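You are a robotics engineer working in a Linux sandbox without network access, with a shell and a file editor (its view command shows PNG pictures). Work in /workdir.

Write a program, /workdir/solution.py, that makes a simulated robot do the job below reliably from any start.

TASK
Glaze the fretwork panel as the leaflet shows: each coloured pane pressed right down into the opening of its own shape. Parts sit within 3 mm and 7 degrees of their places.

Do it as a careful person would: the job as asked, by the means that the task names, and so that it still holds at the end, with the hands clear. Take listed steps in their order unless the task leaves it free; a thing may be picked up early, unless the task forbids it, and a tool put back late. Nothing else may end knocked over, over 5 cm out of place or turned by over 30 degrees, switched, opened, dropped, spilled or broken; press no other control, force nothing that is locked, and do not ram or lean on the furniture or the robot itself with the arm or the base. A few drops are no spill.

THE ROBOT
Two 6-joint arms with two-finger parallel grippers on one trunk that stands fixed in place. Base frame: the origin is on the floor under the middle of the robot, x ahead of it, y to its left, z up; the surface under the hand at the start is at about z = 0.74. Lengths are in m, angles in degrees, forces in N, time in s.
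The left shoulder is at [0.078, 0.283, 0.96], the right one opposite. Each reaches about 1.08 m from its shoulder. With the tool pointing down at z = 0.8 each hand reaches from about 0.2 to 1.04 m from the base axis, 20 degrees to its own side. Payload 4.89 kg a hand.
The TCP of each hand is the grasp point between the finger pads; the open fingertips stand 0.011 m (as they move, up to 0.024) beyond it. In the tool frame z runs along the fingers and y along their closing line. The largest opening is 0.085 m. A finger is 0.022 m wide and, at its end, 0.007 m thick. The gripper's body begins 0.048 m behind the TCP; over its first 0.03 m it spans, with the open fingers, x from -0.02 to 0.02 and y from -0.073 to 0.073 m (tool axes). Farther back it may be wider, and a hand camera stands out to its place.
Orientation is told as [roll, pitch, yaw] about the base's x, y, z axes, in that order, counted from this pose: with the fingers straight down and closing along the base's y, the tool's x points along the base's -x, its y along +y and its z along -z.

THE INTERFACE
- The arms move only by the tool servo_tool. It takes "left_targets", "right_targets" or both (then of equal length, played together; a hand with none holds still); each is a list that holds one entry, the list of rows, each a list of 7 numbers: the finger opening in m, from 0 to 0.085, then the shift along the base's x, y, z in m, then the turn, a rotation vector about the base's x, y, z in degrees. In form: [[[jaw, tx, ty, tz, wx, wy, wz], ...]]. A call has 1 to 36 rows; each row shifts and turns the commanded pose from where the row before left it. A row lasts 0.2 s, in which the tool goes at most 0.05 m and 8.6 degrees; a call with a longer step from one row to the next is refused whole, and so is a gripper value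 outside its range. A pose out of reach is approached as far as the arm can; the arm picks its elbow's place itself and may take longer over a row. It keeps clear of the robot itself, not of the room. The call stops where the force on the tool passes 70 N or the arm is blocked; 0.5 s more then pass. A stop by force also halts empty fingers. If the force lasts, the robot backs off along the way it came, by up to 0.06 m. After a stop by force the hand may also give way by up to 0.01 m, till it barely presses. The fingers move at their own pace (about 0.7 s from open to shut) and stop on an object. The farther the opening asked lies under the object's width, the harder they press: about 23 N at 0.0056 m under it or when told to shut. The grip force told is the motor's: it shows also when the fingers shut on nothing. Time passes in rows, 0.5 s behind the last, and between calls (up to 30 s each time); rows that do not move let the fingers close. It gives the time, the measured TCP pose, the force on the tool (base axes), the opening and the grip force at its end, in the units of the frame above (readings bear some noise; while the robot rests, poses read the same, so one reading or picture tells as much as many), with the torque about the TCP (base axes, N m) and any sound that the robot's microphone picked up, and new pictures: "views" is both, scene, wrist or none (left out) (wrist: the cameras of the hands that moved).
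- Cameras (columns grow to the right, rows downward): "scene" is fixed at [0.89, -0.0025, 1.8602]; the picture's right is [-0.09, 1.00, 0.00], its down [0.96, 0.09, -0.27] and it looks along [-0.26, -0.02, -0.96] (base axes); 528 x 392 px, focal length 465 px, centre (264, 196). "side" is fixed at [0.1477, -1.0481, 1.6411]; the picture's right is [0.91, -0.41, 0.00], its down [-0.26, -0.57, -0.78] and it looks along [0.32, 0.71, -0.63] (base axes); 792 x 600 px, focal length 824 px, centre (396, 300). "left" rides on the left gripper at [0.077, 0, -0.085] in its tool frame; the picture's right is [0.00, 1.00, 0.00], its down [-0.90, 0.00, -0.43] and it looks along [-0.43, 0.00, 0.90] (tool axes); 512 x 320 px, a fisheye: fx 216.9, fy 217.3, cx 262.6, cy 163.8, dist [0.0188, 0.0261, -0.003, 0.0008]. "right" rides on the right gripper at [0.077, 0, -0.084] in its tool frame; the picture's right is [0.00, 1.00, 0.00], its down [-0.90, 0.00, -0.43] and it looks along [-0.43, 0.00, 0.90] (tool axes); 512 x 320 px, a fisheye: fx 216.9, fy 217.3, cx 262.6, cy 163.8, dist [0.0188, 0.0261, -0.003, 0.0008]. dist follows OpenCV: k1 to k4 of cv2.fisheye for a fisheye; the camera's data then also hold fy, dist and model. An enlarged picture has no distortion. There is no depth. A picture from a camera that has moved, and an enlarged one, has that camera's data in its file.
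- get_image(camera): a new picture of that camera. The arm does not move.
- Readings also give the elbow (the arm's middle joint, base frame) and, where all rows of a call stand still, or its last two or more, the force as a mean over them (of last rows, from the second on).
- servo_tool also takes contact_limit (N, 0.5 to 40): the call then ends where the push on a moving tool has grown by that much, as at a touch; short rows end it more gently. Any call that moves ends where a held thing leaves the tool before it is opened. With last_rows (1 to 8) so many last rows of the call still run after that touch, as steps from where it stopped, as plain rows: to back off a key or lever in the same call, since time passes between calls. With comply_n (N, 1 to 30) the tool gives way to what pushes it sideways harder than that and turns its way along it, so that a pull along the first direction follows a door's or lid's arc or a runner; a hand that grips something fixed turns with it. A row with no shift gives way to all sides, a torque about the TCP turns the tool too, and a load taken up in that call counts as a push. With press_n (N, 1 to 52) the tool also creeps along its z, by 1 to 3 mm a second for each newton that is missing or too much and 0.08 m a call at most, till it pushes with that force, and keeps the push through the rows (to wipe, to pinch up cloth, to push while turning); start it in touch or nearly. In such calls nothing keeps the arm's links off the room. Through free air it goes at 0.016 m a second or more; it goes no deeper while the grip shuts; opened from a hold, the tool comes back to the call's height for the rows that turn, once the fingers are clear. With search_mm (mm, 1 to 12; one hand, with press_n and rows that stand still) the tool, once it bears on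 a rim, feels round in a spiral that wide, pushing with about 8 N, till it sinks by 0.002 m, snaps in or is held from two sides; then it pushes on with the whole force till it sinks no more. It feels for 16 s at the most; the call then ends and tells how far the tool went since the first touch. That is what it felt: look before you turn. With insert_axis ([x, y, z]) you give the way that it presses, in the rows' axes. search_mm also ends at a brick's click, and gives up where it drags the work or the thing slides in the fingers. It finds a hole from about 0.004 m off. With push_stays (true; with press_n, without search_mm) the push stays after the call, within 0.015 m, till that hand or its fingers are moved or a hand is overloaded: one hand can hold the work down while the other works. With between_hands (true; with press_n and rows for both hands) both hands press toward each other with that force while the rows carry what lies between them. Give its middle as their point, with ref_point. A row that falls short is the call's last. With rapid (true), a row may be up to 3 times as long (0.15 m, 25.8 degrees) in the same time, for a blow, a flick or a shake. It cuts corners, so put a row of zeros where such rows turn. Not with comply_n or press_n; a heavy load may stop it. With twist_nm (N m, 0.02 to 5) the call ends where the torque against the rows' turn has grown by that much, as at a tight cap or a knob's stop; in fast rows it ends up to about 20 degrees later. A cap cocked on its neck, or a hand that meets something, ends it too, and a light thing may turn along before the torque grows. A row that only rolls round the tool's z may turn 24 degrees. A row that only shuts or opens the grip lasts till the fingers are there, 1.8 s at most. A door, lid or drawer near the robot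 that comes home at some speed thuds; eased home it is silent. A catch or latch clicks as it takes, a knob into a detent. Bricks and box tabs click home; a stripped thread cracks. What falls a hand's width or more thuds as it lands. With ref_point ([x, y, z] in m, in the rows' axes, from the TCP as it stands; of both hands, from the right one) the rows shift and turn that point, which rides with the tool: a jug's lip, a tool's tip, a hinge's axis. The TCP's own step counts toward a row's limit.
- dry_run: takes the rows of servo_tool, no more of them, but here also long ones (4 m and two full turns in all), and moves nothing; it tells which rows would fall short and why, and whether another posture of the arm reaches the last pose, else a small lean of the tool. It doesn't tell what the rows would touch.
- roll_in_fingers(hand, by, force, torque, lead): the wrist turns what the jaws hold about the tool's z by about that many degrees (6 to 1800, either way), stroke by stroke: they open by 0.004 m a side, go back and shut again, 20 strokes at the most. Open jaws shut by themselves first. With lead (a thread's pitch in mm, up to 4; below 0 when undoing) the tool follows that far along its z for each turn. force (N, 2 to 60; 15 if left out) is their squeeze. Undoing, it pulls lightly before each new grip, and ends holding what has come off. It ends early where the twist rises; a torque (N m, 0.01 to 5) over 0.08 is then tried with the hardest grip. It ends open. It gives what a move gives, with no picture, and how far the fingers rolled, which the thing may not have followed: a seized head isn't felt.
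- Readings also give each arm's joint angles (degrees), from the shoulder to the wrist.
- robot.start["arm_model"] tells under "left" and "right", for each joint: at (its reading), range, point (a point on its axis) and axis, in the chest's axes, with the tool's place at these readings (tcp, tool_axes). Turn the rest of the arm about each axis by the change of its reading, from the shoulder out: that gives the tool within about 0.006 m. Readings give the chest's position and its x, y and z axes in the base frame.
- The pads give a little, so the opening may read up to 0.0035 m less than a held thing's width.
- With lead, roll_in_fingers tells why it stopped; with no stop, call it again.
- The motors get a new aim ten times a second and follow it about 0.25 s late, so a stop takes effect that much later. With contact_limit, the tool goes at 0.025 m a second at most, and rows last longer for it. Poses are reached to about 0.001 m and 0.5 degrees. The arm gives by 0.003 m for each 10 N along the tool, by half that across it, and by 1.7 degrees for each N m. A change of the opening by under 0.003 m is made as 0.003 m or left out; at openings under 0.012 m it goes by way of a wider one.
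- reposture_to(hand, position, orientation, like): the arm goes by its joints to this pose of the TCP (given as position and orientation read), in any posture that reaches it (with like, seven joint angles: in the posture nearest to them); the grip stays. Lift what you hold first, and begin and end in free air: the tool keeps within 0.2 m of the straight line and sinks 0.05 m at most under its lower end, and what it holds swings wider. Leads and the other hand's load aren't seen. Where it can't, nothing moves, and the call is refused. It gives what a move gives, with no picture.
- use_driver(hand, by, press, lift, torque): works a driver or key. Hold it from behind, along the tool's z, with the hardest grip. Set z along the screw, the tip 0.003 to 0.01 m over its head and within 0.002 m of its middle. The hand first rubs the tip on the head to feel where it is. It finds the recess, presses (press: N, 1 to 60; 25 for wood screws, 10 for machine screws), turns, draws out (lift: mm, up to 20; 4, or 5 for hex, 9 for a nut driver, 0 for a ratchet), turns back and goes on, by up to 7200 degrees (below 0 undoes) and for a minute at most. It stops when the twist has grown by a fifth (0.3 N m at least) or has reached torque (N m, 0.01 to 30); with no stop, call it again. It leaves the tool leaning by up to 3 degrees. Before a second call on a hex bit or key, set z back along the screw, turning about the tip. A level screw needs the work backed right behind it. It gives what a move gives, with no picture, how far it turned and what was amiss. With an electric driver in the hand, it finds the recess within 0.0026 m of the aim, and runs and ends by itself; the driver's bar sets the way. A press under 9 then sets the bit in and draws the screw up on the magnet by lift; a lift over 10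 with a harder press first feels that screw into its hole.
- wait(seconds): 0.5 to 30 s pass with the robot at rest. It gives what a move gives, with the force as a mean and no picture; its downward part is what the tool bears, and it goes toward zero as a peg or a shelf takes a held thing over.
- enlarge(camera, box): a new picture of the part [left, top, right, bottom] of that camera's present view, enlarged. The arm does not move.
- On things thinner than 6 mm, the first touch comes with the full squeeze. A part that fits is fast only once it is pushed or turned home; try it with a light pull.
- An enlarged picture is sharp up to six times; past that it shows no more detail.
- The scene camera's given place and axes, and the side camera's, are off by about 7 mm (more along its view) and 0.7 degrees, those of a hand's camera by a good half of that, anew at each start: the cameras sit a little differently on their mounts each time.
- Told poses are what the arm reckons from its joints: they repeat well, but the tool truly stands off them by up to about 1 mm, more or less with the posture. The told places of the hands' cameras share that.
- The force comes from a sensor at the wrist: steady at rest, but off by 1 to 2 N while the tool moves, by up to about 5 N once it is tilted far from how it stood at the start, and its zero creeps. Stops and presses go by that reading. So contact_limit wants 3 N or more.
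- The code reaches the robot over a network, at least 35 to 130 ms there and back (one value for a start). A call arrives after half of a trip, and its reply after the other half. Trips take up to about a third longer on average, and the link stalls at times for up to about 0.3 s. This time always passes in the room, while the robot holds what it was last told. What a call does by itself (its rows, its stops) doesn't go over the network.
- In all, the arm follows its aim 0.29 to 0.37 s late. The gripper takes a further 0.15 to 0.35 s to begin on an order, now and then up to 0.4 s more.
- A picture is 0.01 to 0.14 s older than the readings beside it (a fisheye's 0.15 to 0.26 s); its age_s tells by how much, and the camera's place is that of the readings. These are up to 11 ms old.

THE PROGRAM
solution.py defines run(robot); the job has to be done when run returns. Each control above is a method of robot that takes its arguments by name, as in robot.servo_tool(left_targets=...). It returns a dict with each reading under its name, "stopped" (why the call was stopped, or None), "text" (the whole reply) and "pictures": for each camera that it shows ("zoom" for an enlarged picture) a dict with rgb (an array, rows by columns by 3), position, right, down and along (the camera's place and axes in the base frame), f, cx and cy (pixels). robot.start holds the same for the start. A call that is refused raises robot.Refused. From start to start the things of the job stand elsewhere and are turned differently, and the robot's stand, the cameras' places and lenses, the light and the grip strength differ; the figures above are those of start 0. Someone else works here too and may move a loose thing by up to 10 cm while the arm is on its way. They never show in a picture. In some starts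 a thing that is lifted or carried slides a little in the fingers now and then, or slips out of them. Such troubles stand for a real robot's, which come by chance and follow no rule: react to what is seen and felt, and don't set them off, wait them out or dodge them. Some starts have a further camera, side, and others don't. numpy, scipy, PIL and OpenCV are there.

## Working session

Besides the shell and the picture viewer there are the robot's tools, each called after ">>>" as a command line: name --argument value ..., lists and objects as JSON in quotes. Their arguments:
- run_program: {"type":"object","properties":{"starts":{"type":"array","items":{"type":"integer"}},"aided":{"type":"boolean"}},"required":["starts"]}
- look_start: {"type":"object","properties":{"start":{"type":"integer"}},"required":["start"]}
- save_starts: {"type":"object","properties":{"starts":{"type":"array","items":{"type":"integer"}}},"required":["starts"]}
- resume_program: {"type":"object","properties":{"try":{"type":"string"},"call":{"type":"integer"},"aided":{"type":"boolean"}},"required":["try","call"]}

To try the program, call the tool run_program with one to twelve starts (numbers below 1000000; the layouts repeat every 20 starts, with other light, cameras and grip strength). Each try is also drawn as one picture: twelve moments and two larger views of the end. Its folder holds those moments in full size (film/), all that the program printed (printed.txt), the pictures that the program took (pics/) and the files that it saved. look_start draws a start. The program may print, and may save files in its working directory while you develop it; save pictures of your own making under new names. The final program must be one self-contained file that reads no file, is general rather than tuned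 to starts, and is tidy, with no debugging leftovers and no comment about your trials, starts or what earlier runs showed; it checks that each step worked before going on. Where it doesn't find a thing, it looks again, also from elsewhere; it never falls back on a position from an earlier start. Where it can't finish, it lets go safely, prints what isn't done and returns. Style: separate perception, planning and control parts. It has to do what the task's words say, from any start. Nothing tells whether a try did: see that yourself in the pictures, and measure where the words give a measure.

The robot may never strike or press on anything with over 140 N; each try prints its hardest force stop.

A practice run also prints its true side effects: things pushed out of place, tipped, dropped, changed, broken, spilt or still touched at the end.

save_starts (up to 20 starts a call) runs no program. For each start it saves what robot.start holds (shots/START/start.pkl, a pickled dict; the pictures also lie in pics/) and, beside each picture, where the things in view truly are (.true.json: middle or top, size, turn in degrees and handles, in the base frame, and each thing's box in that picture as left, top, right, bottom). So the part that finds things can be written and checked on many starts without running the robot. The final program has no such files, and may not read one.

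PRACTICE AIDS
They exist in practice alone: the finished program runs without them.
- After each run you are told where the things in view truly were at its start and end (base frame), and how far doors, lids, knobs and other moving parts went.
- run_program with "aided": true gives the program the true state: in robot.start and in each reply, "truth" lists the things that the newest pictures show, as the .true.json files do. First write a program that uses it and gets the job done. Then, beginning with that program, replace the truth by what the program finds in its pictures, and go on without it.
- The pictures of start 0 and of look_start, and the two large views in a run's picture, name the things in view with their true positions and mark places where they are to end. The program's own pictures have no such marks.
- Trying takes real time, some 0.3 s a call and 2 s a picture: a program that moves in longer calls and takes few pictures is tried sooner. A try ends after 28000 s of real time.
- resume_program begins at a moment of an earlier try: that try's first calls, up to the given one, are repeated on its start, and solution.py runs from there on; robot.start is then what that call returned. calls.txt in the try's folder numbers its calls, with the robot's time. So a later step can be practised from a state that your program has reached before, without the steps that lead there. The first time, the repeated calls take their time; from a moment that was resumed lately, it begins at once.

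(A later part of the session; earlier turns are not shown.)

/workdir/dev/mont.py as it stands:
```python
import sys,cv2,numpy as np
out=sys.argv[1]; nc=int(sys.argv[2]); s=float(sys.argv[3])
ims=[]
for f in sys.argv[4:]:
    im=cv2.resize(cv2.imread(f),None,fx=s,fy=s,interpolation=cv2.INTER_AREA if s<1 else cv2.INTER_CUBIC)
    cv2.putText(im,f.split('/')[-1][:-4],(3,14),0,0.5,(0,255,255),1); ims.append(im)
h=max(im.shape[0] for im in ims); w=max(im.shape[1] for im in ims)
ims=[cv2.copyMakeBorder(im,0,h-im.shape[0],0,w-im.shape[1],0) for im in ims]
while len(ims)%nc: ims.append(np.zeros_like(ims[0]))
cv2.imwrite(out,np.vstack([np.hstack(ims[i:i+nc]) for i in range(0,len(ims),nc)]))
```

View /workdir/start0/pics/000_side.png

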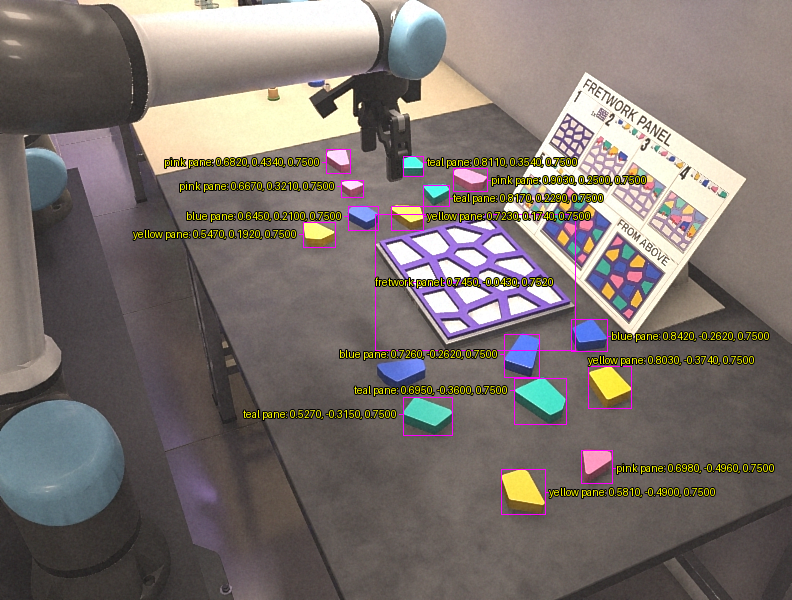

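View /workdir/dev/m_scene0.png

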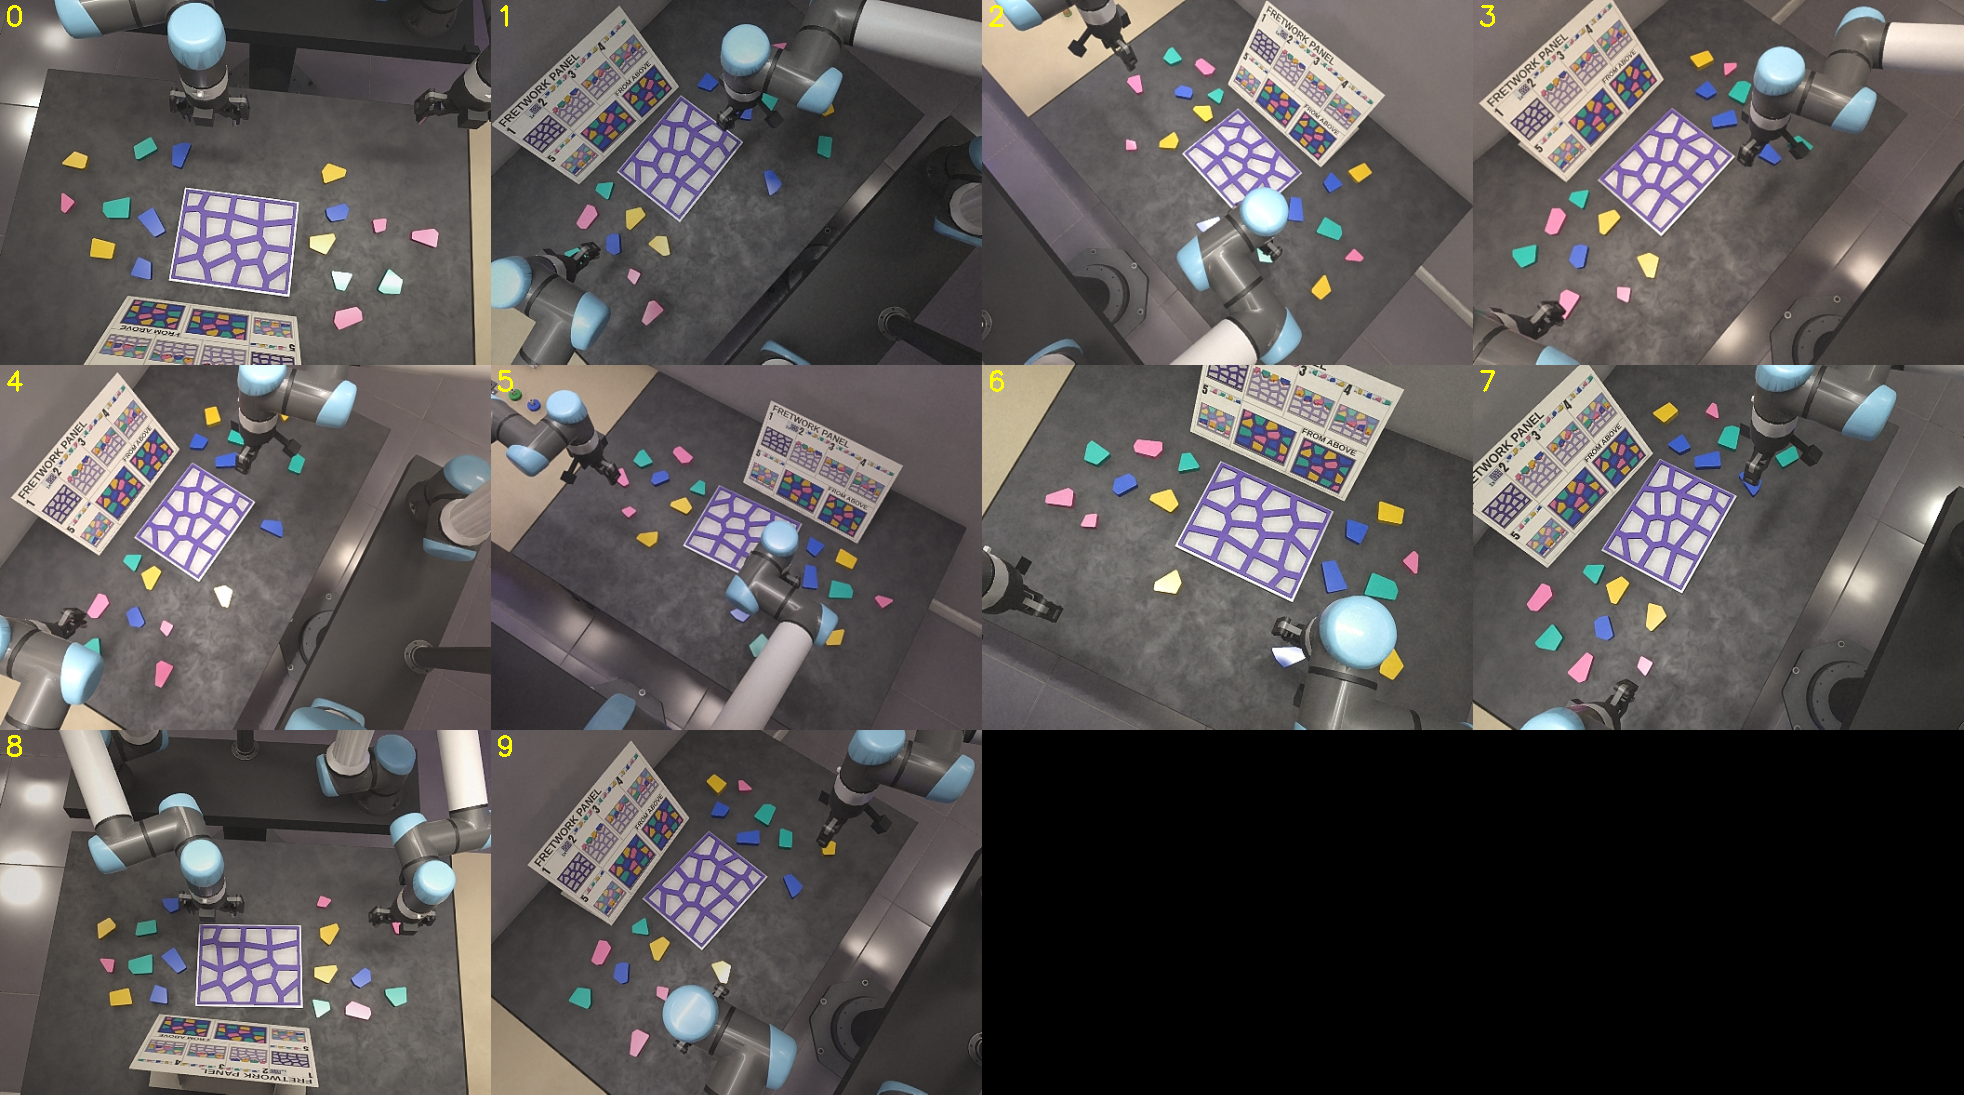

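View /workdir/dev/m_scene1.png

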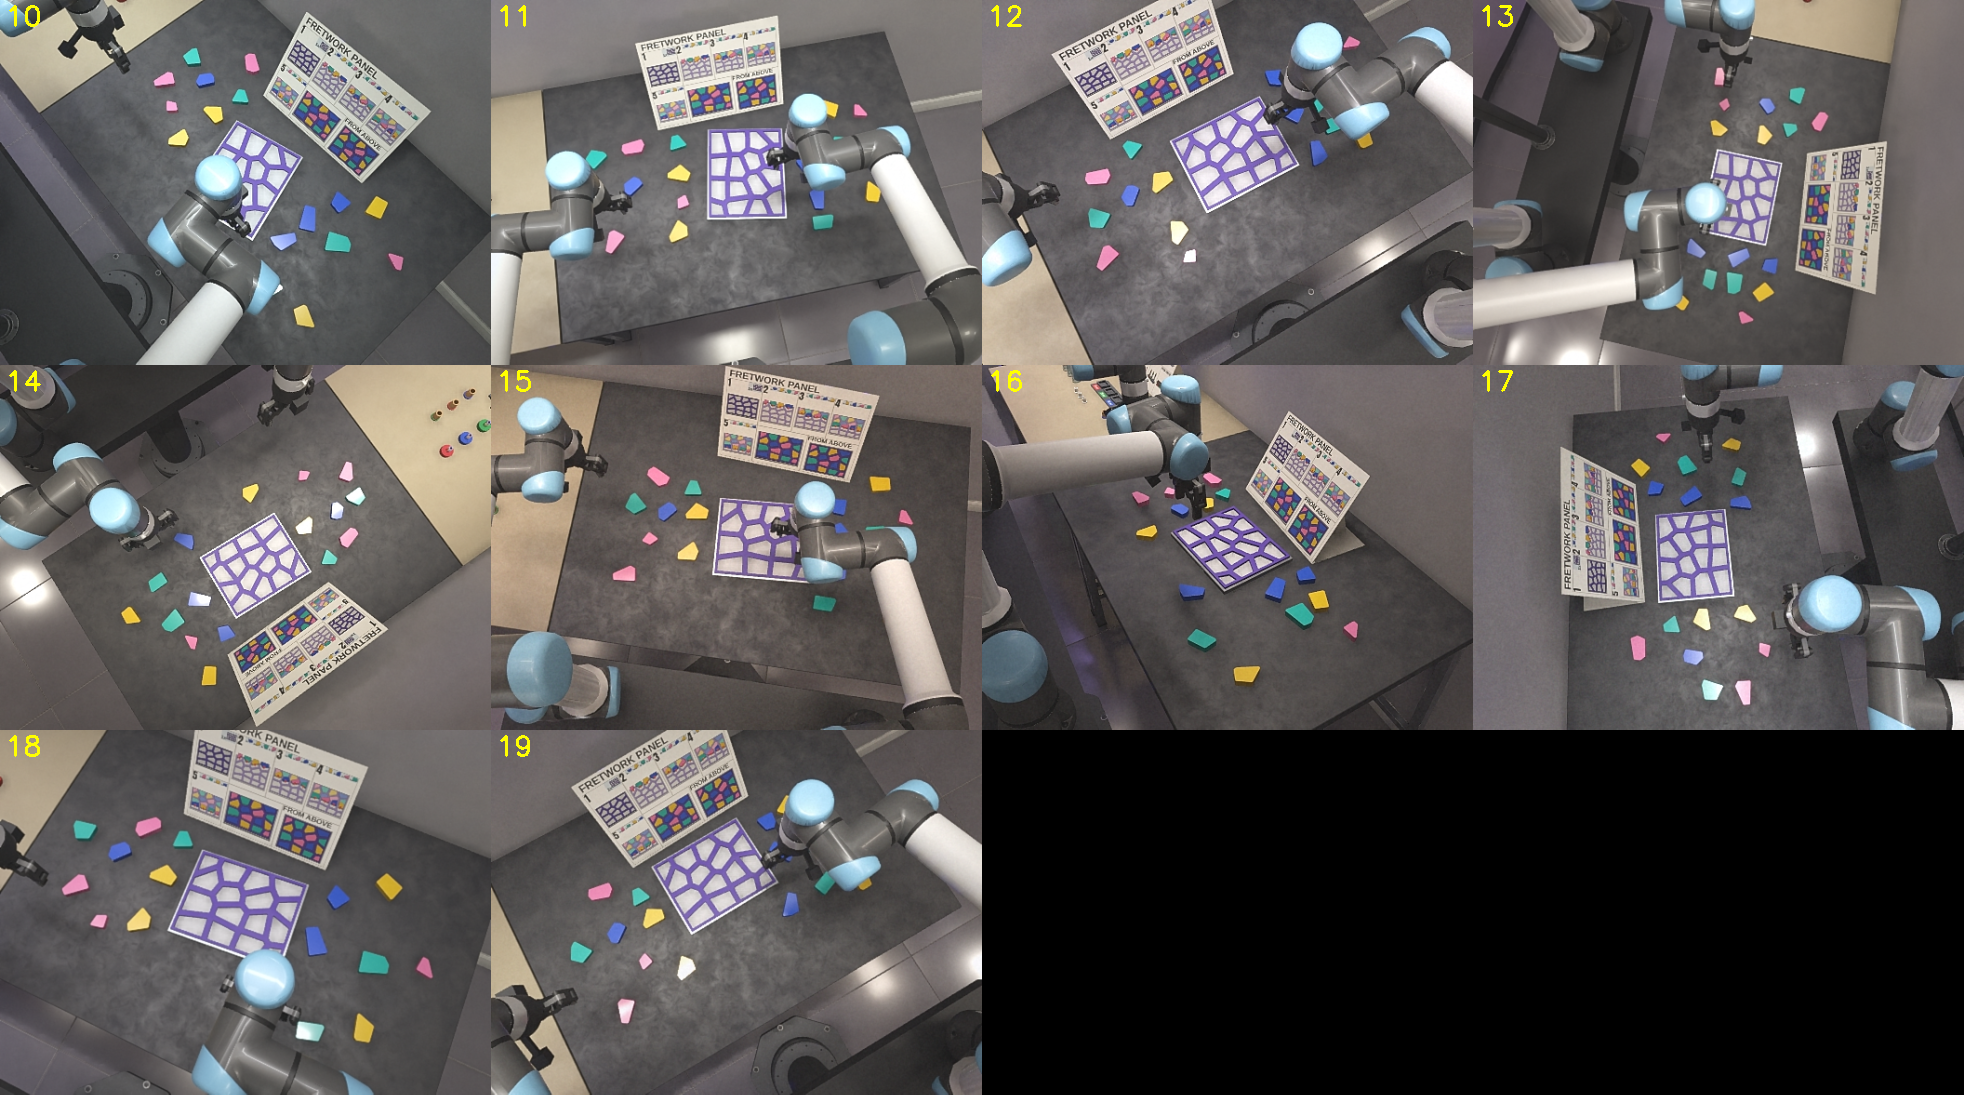

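```bash
cd /workdir; for i in 0 2 5 7 9 10 11 14 18 19 3 13; do cp shots/$i/pics/000_right.png /tmp/r$i.png; done; python dev/mont.py dev/m.png 3 1 /tmp/r{0,2,5,7,9,10,11,14,18,19,3,13}.png; ls runs/003_start8 runs/004_start8 runs/002_start0
```

```text
runs/002_start0:
calls.txt
film
film.png
leaf_side.pkl
leaf_side.png
panel_side.pkl
panel_side.png
pics
printed.txt
r1.pkl
r1.png
r1z.pkl
r1z.png
r2.pkl
r2.png
r2z.pkl
r2z.png
solution.py

runs/003_start8:
a0.pkl
a0.png
a1.pkl
a1.png
a2.pkl
a2.png
a3.pkl
a3.png
a4.pkl
a4.png
a5.pkl
a5.png
a6.pkl
a6.png
b0_0.pkl
b0_0.png
b0_1.pkl
b0_1.png
b0_2.pkl
b0_2.png
b0_3.pkl
b0_3.png
b1_0.pkl
b1_0.png
b1_1.pkl
b1_1.png
b1_2.pkl
b1_2.png
b1_3.pkl
b1_3.png
b2_0.pkl
b2_0.png
b2_1.pkl
b2_1.png
b2_2.pkl
b2_2.png
b2_3.pkl
b2_3.png
b3_0.pkl
b3_0.png
b3_1.pkl
b3_1.png
b3_2.pkl
b3_2.png
b3_3.pkl
b3_3.png
b6_0.pkl
b6_0.png
b6_1.pkl
b6_1.png
b6_2.pkl
b6_2.png
b6_3.pkl
b6_3.png
calls.txt
f0.pkl
f0.png
f1.pkl
f1.png
f2.pkl
f2.png
f3.pkl
f3.png
f4.pkl
f4.png
f5.pkl
f5.png
f6.pkl
f6.png
film
film.png
leaf.pkl
leaf.png
leaf0.pkl
leaf0.png
leaf1.pkl
leaf1.png
leaf2.pkl
leaf2.png
leaf3.pkl
leaf3.png
leafz.pkl
leafz.png
pics
printed.txt
solution.py

runs/004_start8:
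calls.txt
film
film.png
held0.pkl
held0.png
held1.pkl
held1.png
heldf.pkl
heldf.png
open.pkl
open.png
p0_0.pkl
p0_0.png
p0_170.pkl
p0_170.png
p0_90.pkl
p0_90.png
p1_0.pkl
p1_0.png
p1_170.pkl
p1_170.png
p1_90.pkl
p1_90.png
p2_0.pkl
p2_0.png
p2_170.pkl
p2_170.png
p2_90.pkl
p2_90.png
pics
printed.txt
rim0.pkl
rim0.png
rim1.pkl
rim1.png
side.pkl
side.png
side2.pkl
side2.png
solution.py
```

View /workdir/dev/m.png

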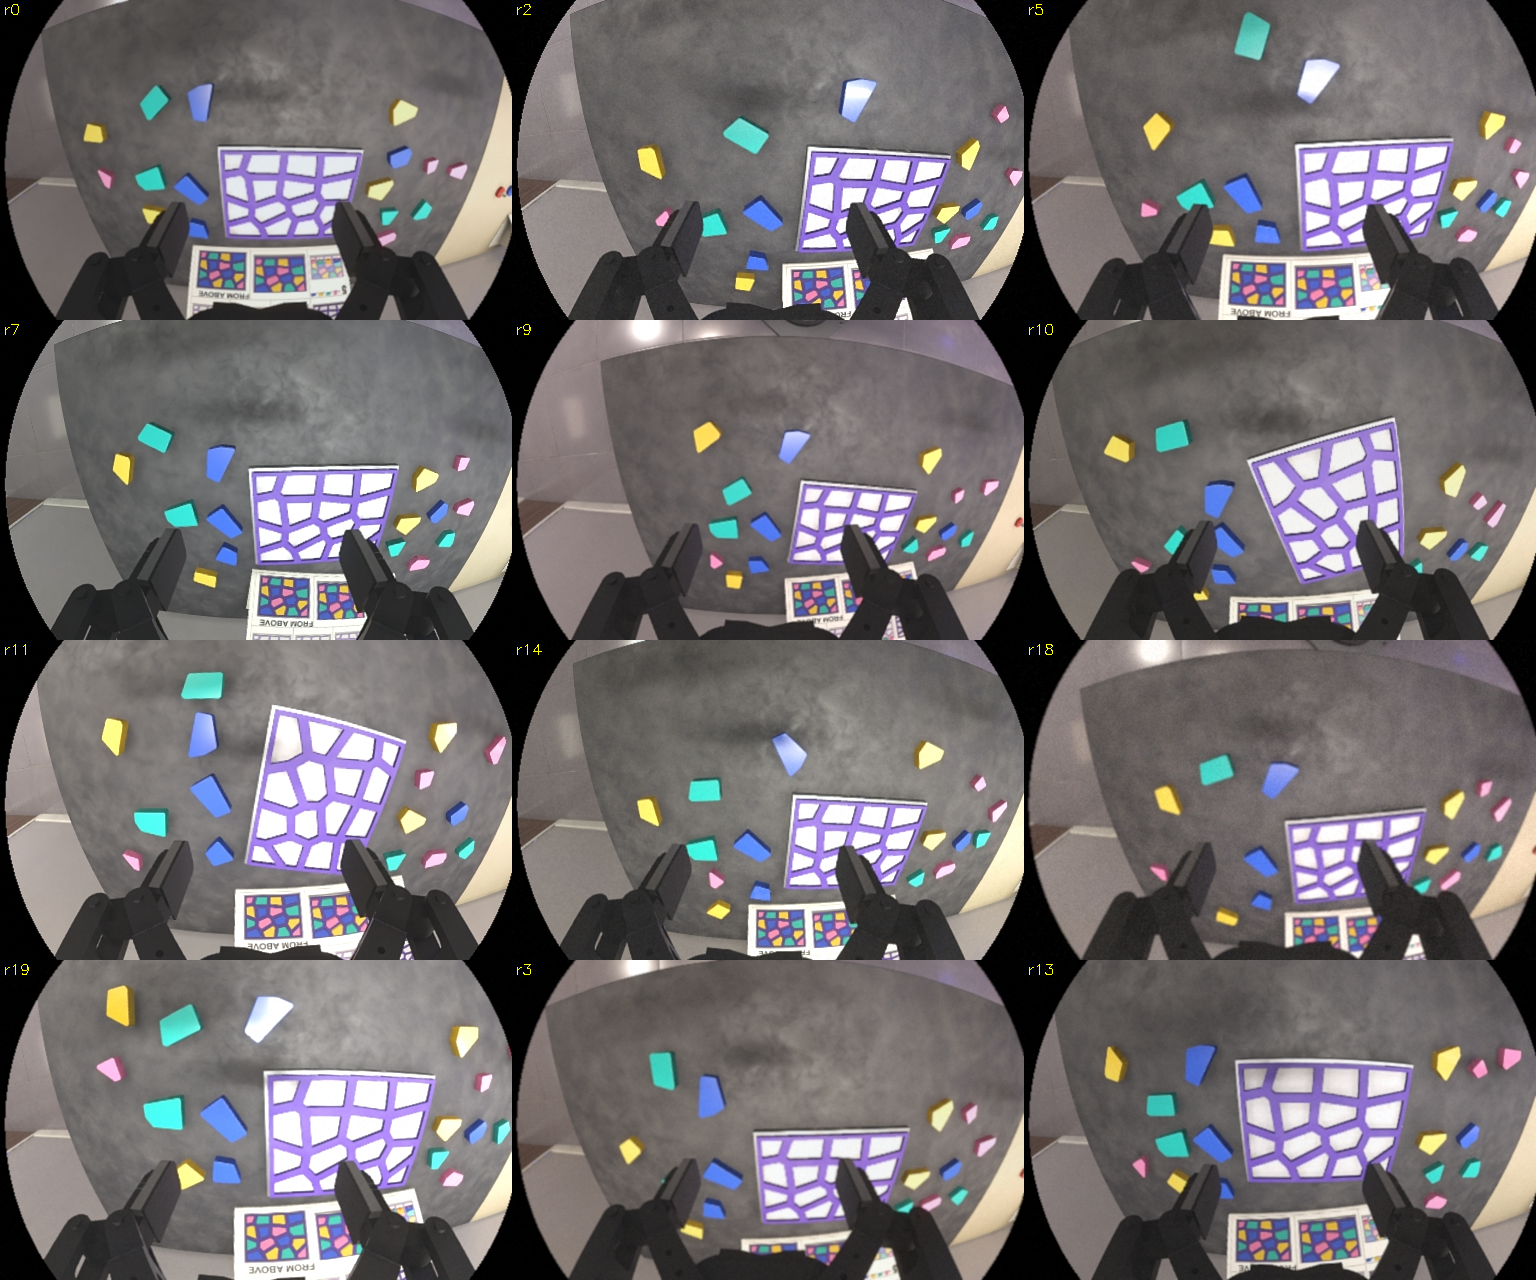

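```bash
cd /workdir; cut -c1-420 runs/005_start8/printed.txt | head -70; echo; cut -c1-900 runs/004_start8/printed.txt | tail -22
```

```text
move [0.45 0.5  1.05] t 1.9 [0.4498, 0.5, 1.0498] [-0.1, 0.0, 0.0] F [0.8, -0.1, -0.6] gap 0.0851 0.0 [-31.3, -14.8, 0.0, 116.4, 101.5, 90.0, -31.3] None []
move [0.75 0.   0.85] t 4.7 [0.7498, 0.0003, 0.8494] [0.0, -0.1, 0.1] F [-0.2, -0.4, 0.0] gap 0.0851 0.1 [21.8, 50.8, 0.0, 59.8, 110.6, 90.0, 21.7] None []
axis 1
[0.   0.25 0.   0.   0.   0.  ] [0. 0. 0.] [0.0, -0.1, 0.1] [21.8, 50.8, 0.0, 59.8, 110.6, 90.0, 21.7] 5.7
[0.  0.5 0.  0.  0.  0. ] [0. 0. 0.] [0.0, -0.1, 0.1] [21.8, 50.8, 0.0, 59.8, 110.6, 90.0, 21.7] 6.7
[0.   0.75 0.   0.   0.   0.  ] [0.  0.2 0.3] [0.0, -0.1, 0.1] [21.8, 50.8, 0.0, 59.7, 110.6, 90.0, 21.8] 7.8
[0. 1. 0. 0. 0. 0.] [0.  0.2 0.3] [0.0, -0.1, 0.1] [21.8, 50.8, 0.0, 59.7, 110.6, 90.0, 21.8] 8.8
[0.   1.25 0.   0.   0.   0.  ] [0.1 1.  0.4] [0.0, -0.1, 0.1] [21.9, 50.8, 0.0, 59.6, 110.5, 90.0, 21.8] 9.8
[0.  1.5 0.  0.  0.  0. ] [0.1 1.  0.4] [0.0, -0.1, 0.1] [21.9, 50.8, 0.0, 59.6, 110.5, 90.0, 21.8] 10.8
[0.   1.75 0.   0.   0.   0.  ] [0.1 1.  0.4] [0.0, -0.1, 0.1] [21.9, 50.8, 0.0, 59.6, 110.5, 90.0, 21.8] 11.9
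[0. 2. 0. 0. 0. 0.] [0.1 1.  0.4] [0.0, -0.1, 0.0] [21.9, 50.8, 0.0, 59.6, 110.5, 90.0, 21.8] 12.9
[0.   2.25 0.   0.   0.   0.  ] [0.1 1.  0.4] [0.0, -0.1, 0.0] [21.9, 50.8, 0.0, 59.6, 110.5, 90.0, 21.8] 13.9
[0.  2.5 0.  0.  0.  0. ] [0.  2.2 0.5] [0.0, -0.1, 0.1] [22.0, 50.9, 0.0, 59.4, 110.4, 90.0, 21.9] 14.9
[0.   2.75 0.   0.   0.   0.  ] [0.  2.2 0.5] [0.0, -0.1, 0.0] [22.0, 50.9, 0.0, 59.4, 110.4, 90.0, 21.9] 16.0
[0. 3. 0. 0. 0. 0.] [0.  2.2 0.6] [0.0, -0.1, 0.0] [22.0, 50.9, 0.0, 59.4, 110.4, 90.0, 21.9] 17.0
[0.   2.75 0.   0.   0.   0.  ] [0.  2.2 0.6] [0.0, -0.1, 0.0] [22.0, 50.9, 0.0, 59.4, 110.4, 90.0, 21.9] 18.0
[0.  2.5 0.  0.  0.  0. ] [0.  2.2 0.6] [0.0, -0.1, 0.0] [22.0, 50.9, 0.0, 59.4, 110.4, 90.0, 21.9] 19.0
[0.   2.25 0.   0.   0.   0.  ] [0.  2.2 0.6] [0.0, -0.1, 0.0] [22.0, 50.9, 0.0, 59.4, 110.4, 90.0, 21.9] 20.1
[0. 2. 0. 0. 0. 0.] [0.  1.3 0.5] [0.0, -0.1, 0.0] [21.9, 50.8, 0.0, 59.6, 110.5, 90.0, 21.8] 21.1
[0.   1.75 0.   0.   0.   0.  ] [0.  1.4 0.5] [0.0, -0.1, 0.0] [21.9, 50.8, 0.0, 59.6, 110.5, 90.0, 21.8] 22.1
[0.  1.5 0.  0.  0.  0. ] [0.  1.4 0.5] [0.0, -0.1, 0.0] [21.9, 50.8, 0.0, 59.6, 110.5, 90.0, 21.8] 23.1
[0.   1.25 0.   0.   0.   0.  ] [0.  1.4 0.5] [0.0, -0.1, 0.1] [21.9, 50.8, 0.0, 59.6, 110.5, 90.0, 21.8] 24.2
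[0. 1. 0. 0. 0. 0.] [0.  1.4 0.5] [0.0, -0.1, 0.0] [21.9, 50.8, 0.0, 59.6, 110.5, 90.0, 21.8] 25.2
[0.   0.75 0.   0.   0.   0.  ] [0.2 0.3 0.5] [0.0, -0.1, 0.0] [21.8, 50.8, 0.0, 59.7, 110.6, 90.0, 21.8] 26.2
[0.  0.5 0.  0.  0.  0. ] [0.1 0.4 0.5] [0.0, -0.1, 0.1] [21.8, 50.8, 0.0, 59.7, 110.6, 90.0, 21.8] 27.2
[0.   0.25 0.   0.   0.   0.  ] [0.1 0.4 0.5] [0.0, -0.1, 0.1] [21.8, 50.8, 0.0, 59.7, 110.6, 90.0, 21.8] 28.3
[0. 0. 0. 0. 0. 0.] [0.1 0.4 0.5] [0.0, -0.1, 0.1] [21.8, 50.8, 0.0, 59.7, 110.6, 90.0, 21.8] 29.3
axis 0
[0.25 0.   0.   0.   0.   0.  ] [0.1 0.4 0.5] [0.0, -0.1, 0.1] [21.8, 50.8, 0.0, 59.7, 110.6, 90.0, 21.8] 30.3
[0.5 0.  0.  0.  0.  0. ] [0.1 0.4 0.5] [0.0, -0.1, 0.1] [21.8, 50.8, 0.0, 59.7, 110.6, 90.0, 21.8] 31.3
[0.75 0.   0.   0.   0.   0.  ] [0.1 0.4 0.5] [0.0, -0.1, 0.0] [21.8, 50.8, 0.0, 59.7, 110.6, 90.0, 21.8] 32.3
[1. 0. 0. 0. 0. 0.] [1.2 0.  0.5] [0.0, -0.1, 0.0] [21.8, 50.9, 0.0, 59.4, 110.4, 90.0, 21.8] 33.4
[1.25 0.   0.   0.   0.   0.  ] [1.2 0.1 0.5] [0.0, -0.1, 0.1] [21.8, 50.9, 0.0, 59.5, 110.4, 90.0, 21.8] 34.4
[1.5 0.  0.  0.  0.  0. ] [1.2 0.1 0.5] [0.0, -0.1, 0.0] [21.8, 50.9, 0.0, 59.4, 110.4, 90.0, 21.8] 35.4
[1.75 0.   0.   0.   0.   0.  ] [1.2 0.1 0.5] [0.0, -0.1, 0.1] [21.8, 50.9, 0.0, 59.5, 110.4, 90.0, 21.8] 36.5
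[2. 0. 0. 0. 0. 0.] [1.2 0.1 0.5] [0.0, -0.1, 0.1] [21.8, 50.9, 0.0, 59.4, 110.4, 90.0, 21.8] 37.5
[2.25 0.   0.   0.   0.   0.  ] [1.9 0.4 0.5] [0.0, -0.1, 0.0] [21.8, 51.0, 0.0, 59.2, 110.3, 90.0, 21.7] 38.5
[2.5 0.  0.  0.  0.  0. ] [1.9 0.4 0.5] [0.0, -0.1, 0.0] [21.8, 51.0, 0.0, 59.2, 110.3, 90.0, 21.7] 39.5
[2.75 0.   0.   0.   0.   0.  ] [1.9 0.4 0.5] [0.0, -0.1, 0.0] [21.8, 51.0, 0.0, 59.2, 110.3, 90.0, 21.7] 40.5
[3. 0. 0. 0. 0. 0.] [1.9 0.4 0.5] [0.0, -0.1, 0.0] [21.8, 51.0, 0.0, 59.2, 110.3, 90.0, 21.7] 41.5
[2.75 0.   0.   0.   0.   0.  ] [1.9 0.4 0.5] [0.0, -0.1, 0.0] [21.8, 51.0, 0.0, 59.2, 110.3, 90.0, 21.7] 42.6
[2.5 0.  0.  0.  0.  0. ] [1.9 0.4 0.5] [0.0, -0.1, 0.1] [21.8, 51.0, 0.0, 59.2, 110.3, 90.0, 21.7] 43.6
[2.25 0.   0.   0.   0.   0.  ] [1.9 0.4 0.5] [0.0, -0.1, 0.1] [21.8, 51.0, 0.0, 59.2, 110.3, 90.0, 21.7] 44.6
[2. 0. 0. 0. 0. 0.] [1.9 0.4 0.5] [0.0, -0.1, 0.1] [21.8, 51.0, 0.0, 59.2, 110.3, 90.0, 21.7] 45.7
[1.75 0.   0.   0.   0.   0.  ] [1.9 0.4 0.5] [0.0, -0.1, 0.1] [21.8, 51.0, 0.0, 59.2, 110.3, 90.0, 21.7] 46.7
[1.5 0.  0.  0.  0.  0. ] [1.1 0.4 0.5] [0.0, -0.1, 0.1] [21.8, 50.9, 0.0, 59.4, 110.4, 90.0, 21.8] 47.7
[1.25 0.   0.   0.   0.   0.  ] [1.1 0.4 0.4] [0.0, -0.1, 0.0] [21.8, 50.9, 0.0, 59.4, 110.4, 90.0, 21.8] 48.7
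[1. 0. 0. 0. 0. 0.] [1.1 0.4 0.4] [0.0, -0.1, 0.0] [21.8, 50.9, 0.0, 59.4, 110.4, 90.0, 21.8] 49.8
[0.75 0.   0.   0.   0.   0.  ] [1.1 0.4 0.4] [0.0, -0.1, 0.1] [21.8, 50.9, 0.0, 59.4, 110.4, 90.0, 21.8] 50.8
[0.5 0.  0.  0.  0.  0. ] [1.1 0.4 0.4] [0.0, -0.1, 0.1] [21.8, 50.9, 0.0, 59.4, 110.4, 90.0, 21.8] 51.8
[0.25 0.   0.   0.   0.   0.  ] [0.1 0.3 0.5] [0.0, -0.1, 0.1] [21.8, 50.8, 0.0, 59.7, 110.6, 90.0, 21.8] 52.8
[0. 0. 0. 0. 0. 0.] [0.1 0.2 0.5] [0.0, -0.1, 0.1] [21.8, 50.8, 0.0, 59.7, 110.5, 90.0, 21.8] 53.8
axis 2
[0.   0.   0.25 0.   0.   0.  ] [0.1 0.2 0.6] [0.0, -0.1, 0.1] [21.8, 50.8, 0.0, 59.7, 110.5, 90.0, 21.8] 54.9
[0.  0.  0.5 0.  0.  0. ] [0.1 0.2 0.5] [0.0, -0.1, 0.0] [21.8, 50.8, 0.0, 59.7, 110.6, 90.0, 21.8] 55.9
[0.   0.   0.75 0.   0.   0.  ] [0.1 0.6 1.5] [0.0, -0.1, 0.0] [21.8, 50.7, 0.0, 59.6, 110.4, 90.0, 21.8] 56.9
[0. 0. 1. 0. 0. 0.] [0.1 0.6 1.5] [0.0, -0.1, 0.0] [21.8, 50.7, 0.0, 59.6, 110.4, 90.0, 21.8] 58.0
[0.   0.   1.25 0.   0.   0.  ] [0.1 0.5 1.5] [0.0, -0.1, 0.1] [21.8, 50.7, 0.0, 59.6, 110.4, 90.0, 21.8] 59.0
[0.  0.  1.5 0.  0.  0. ] [0.1 0.5 1.5] [0.0, -0.1, 0.0] [21.8, 50.7, 0.0, 59.6, 110.4, 90.0, 21.8] 60.0
[0.   0.   1.75 0.   0.   0.  ] [0.1 0.6 1.5] [0.0, -0.1, 0.0] [21.8, 50.7, 0.0, 59.6, 110.4, 90.0, 21.8] 61.0
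[0. 0. 2. 0. 0. 0.] [0.1 0.2 2.5] [0.0, -0.1, 0.1] [21.8, 50.7, 0.0, 59.6, 110.3, 90.0, 21.8] 62.0
[0.   0.   2.25 0.   0.   0.  ] [0.1 0.2 2.5] [0.0, -0.1, 0.0] [21.8, 50.7, 0.0, 59.6, 110.3, 90.0, 21.8] 63.1
[0.  0.  2.5 0.  0.  0. ] [0.1 0.2 2.5] [0.0, -0.1, 0.1] [21.8, 50.7, 0.0, 59.6, 110.3, 90.0, 21.8] 64.1
[0.   0.   2.75 0.   0.   0.  ] [0.1 0.2 2.5] [0.0, -0.1, 0.1] [21.8, 50.7, 0.0, 59.6, 110.3, 90.0, 21.8] 65.1
[0. 0. 3. 0. 0. 0.] [0.1 0.2 2.5] [0.0, -0.1, 0.1] [21.8, 50.7, 0.0, 59.6, 110.3, 90.0, 21.8] 66.2
[0.   0.   2.75 0.   0.   0.  ] [0.1 0.2 2.5] [0.0, -0.1, 0.0] [21.8, 50.7, 0.0, 59.6, 110.3, 90.0, 21.8] 67.2
[0.  0.  2.5 0.  0.  0. ] [0.1 0.2 2.5] [0.0, -0.1, 0.0] [21.8, 50.7, 0.0, 59.6, 110.3, 90.0, 21.8] 68.2
[0.   0.   2.25 0.   0.   0.  ] [0.1 0.2 2.5] [0.0, -0.1, 0.0] [21.8, 50.7, 0.0, 59.6, 110.3, 90.0, 21.8] 69.2
[0. 0. 2. 0. 0. 0.] [0.1 0.2 2.5] [0.0, -0.1, 0.0] [21.8, 50.7, 0.0, 59.6, 110.3, 90.0, 21.8] 70.2
[0.   0.   1.75 0.   0.   0.  ] [0.1 0.2 2.5] [0.0, -0.1, 0.0] [21.8, 50.7, 0.0, 59.6, 110.3, 90.0, 21.8] 71.3

step -0.0003 None t 53.8 [0.619, -0.1621, 0.8298] [0.1, -0.2, 126.9] F [-0.2, -0.1, -0.2] gap 0.0851 0.0 [12.1, 29.2, 0.0, 102.2, 131.2, 89.8, -114.7] None []
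step 0.001 None t 55.0 [0.6201, -0.1621, 0.8299] [0.1, -0.2, 127.9] F [-0.1, -0.7, -0.1] gap 0.0851 0.2 [12.1, 29.3, 0.0, 102.0, 131.1, 89.8, -115.8] None []
step -0.001 None t 56.3 [0.619, -0.162, 0.8296] [0.1, -0.2, 126.9] F [0.0, -0.2, -0.4] gap 0.0851 0.1 [12.1, 29.2, 0.0, 102.2, 131.2, 89.8, -114.7] None []
move [ 0.619 -0.162  0.771] t 59.6 [0.6188, -0.1631, 0.7712] [0.1, -0.2, 126.9] F [-0.3, 0.0, 0.3] gap 0.0851 0.0 [12.1, 34.8, 0.0, 104.0, 138.7, 89.8, -114.8] None []
open [np.float64(150.2559898010769), np.float64(98.88298743012592), np.float64(372.0266551422793), np.float64(320.6536527713283)] 380.7 260.2 140.4 (512, 512, 3)
shut None t 61.7 [0.6188, -0.163, 0.7715] [0.1, -0.3, 126.9] F [-0.2, 0.2, 0.3] gap 0.071 34.6 [12.0, 34.8, 0.0, 104.0, 138.5, 89.8, -114.8] None []
shut None t 62.7 [0.6188, -0.163, 0.7715] [0.1, -0.3, 126.9] F [-0.3, -0.2, 0.4] gap 0.071 34.8 [12.0, 34.8, 0.0, 104.0, 138.5, 89.8, -114.8] None []
held0 [np.float64(167.54557955633067), np.float64(115.60705953899969), np.float64(354.94570813402066), np.float64(303.0071881166897)] 484.6 262.4 124.0 (512, 512, 3)
move [ 0.619 -0.162  0.83 ] t 64.6 [0.6196, -0.1616, 0.8297] [0.1, -0.3, 126.9] F [-0.5, -0.2, -1.4] gap 0.071 34.9 [12.1, 29.3, 0.0, 102.0, 131.1, 89.8, -114.7] None []
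held1 [np.float64(169.33990587051517), np.float64(114.82190175086917), np.float64(358.25650529186805), np.float64(303.7385011722221)] 478.8 253.0 126.8 (512, 512, 3)
side [350, 330, 600, 520] 2602.9 146.5 -94.7 (600, 792, 3)
move [ 0.619 -0.162  0.775] t 66.3 [0.6182, -0.1619, 0.7753] [0.1, -0.3, 126.9] F [0.2, -0.3, -0.1] gap 0.071 35.0 [12.2, 34.4, 0.0, 103.9, 138.1, 89.8, -114.7] None []
move [ 0.619 -0.162  0.76 ] t 67.4 [0.6191, -0.1619, 0.7718] [0.1, -0.3, 126.9] F [0.3, 0.0, 0.4] gap 0.071 34.7 [12.1, 34.9, 0.0, 103.8, 138.5, 89.8, -114.7] stopped in row 1 (right hand): the force on the tool changed by as much as was asked; the commanded pose now lies on the row's line, as far along as the tool got ["stopped in row 1 (right hand): the force on the tool changed by as much as was asked; the commanded pose now lies on the row's line, as far along as the tool got"]
still None t 68.4 [0.619, -0.1619, 0.7718] [0.1, -0.3, 126.9] F [-0.3, -0.1, 0.5] gap 0.071 34.8 [12.1, 34.9, 0.0, 103.8, 138.5, 89.8, -114.7] None []
open None t 69.2 [0.6191, -0.1619, 0.7718] [0.1, -0.3, 126.9] F [-0.2, 0.1, 0.3] gap 0.071 34.3 [12.1, 34.9, 0.0, 103.8, 138.5, 89.8, -114.7] None []
move [ 0.619 -0.162  0.83 ] t 70.6 [0.6187, -0.1618, 0.8295] [0.1, -0.3, 126.9] F [0.0, -0.4, -1.0] gap 0.071 34.6 [12.1, 29.2, 0.0, 102.1, 131.1, 89.8, -114.7] None []
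move [ 0.55 -0.13  0.83] t 72.3 [0.5505, -0.1308, 0.8298] [0.1, -0.3, 126.9] F [-0.1, -0.4, -0.6] gap 0.071 34.5 [16.8, 24.3, 0.0, 110.3, 134.4, 89.8, -110.1] None []
side2 [330, 330, 530, 480] 3264.0 261.4 -115.8 (600, 792, 3)
move [ 0.55  -0.13   0.775] t 73.8 [0.5512, -0.1307, 0.7826] [-0.9, -0.4, 126.8] F [-0.3, -5.5, 17.0] gap 0.071 34.7 [16.6, 29.3, 0.0, 112.5, 142.4, 89.3, -110.2] None []
move [ 0.55  -0.13   0.755] t 75.0 [0.551, -0.1307, 0.7776] [-0.2, -0.1, 126.6] F [0.2, -2.3, -0.6] gap 0.072 34.5 [16.8, 29.9, 0.0, 112.1, 142.2, 89.8, -109.8] stopped in row 1 (right hand): the force on the tool changed by as much as was asked; the commanded pose now lies on the row's line, as far along as the tool got ["stopped in row 1 (right hand): the force on the tool changed by as much as was asked; the commanded pose now lies on the row's line, as far along as the tool got"]
still None t 76.0 [0.5502, -0.1307, 0.7776] [0.0, 0.0, 127.0] F [1.0, -3.4, -0.8] gap 0.072 35.1 [16.9, 29.9, 0.0, 112.1, 142.1, 90.0, -110.0] None []
move [ 0.55 -0.13  0.85] t 77.4 [0.5495, -0.1289, 0.8505] [0.0, 0.0, 127.0] F [0.3, -0.4, -0.6] gap 0.072 34.8 [17.1, 22.3, 0.0, 109.4, 131.7, 90.0, -109.9] None []
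```

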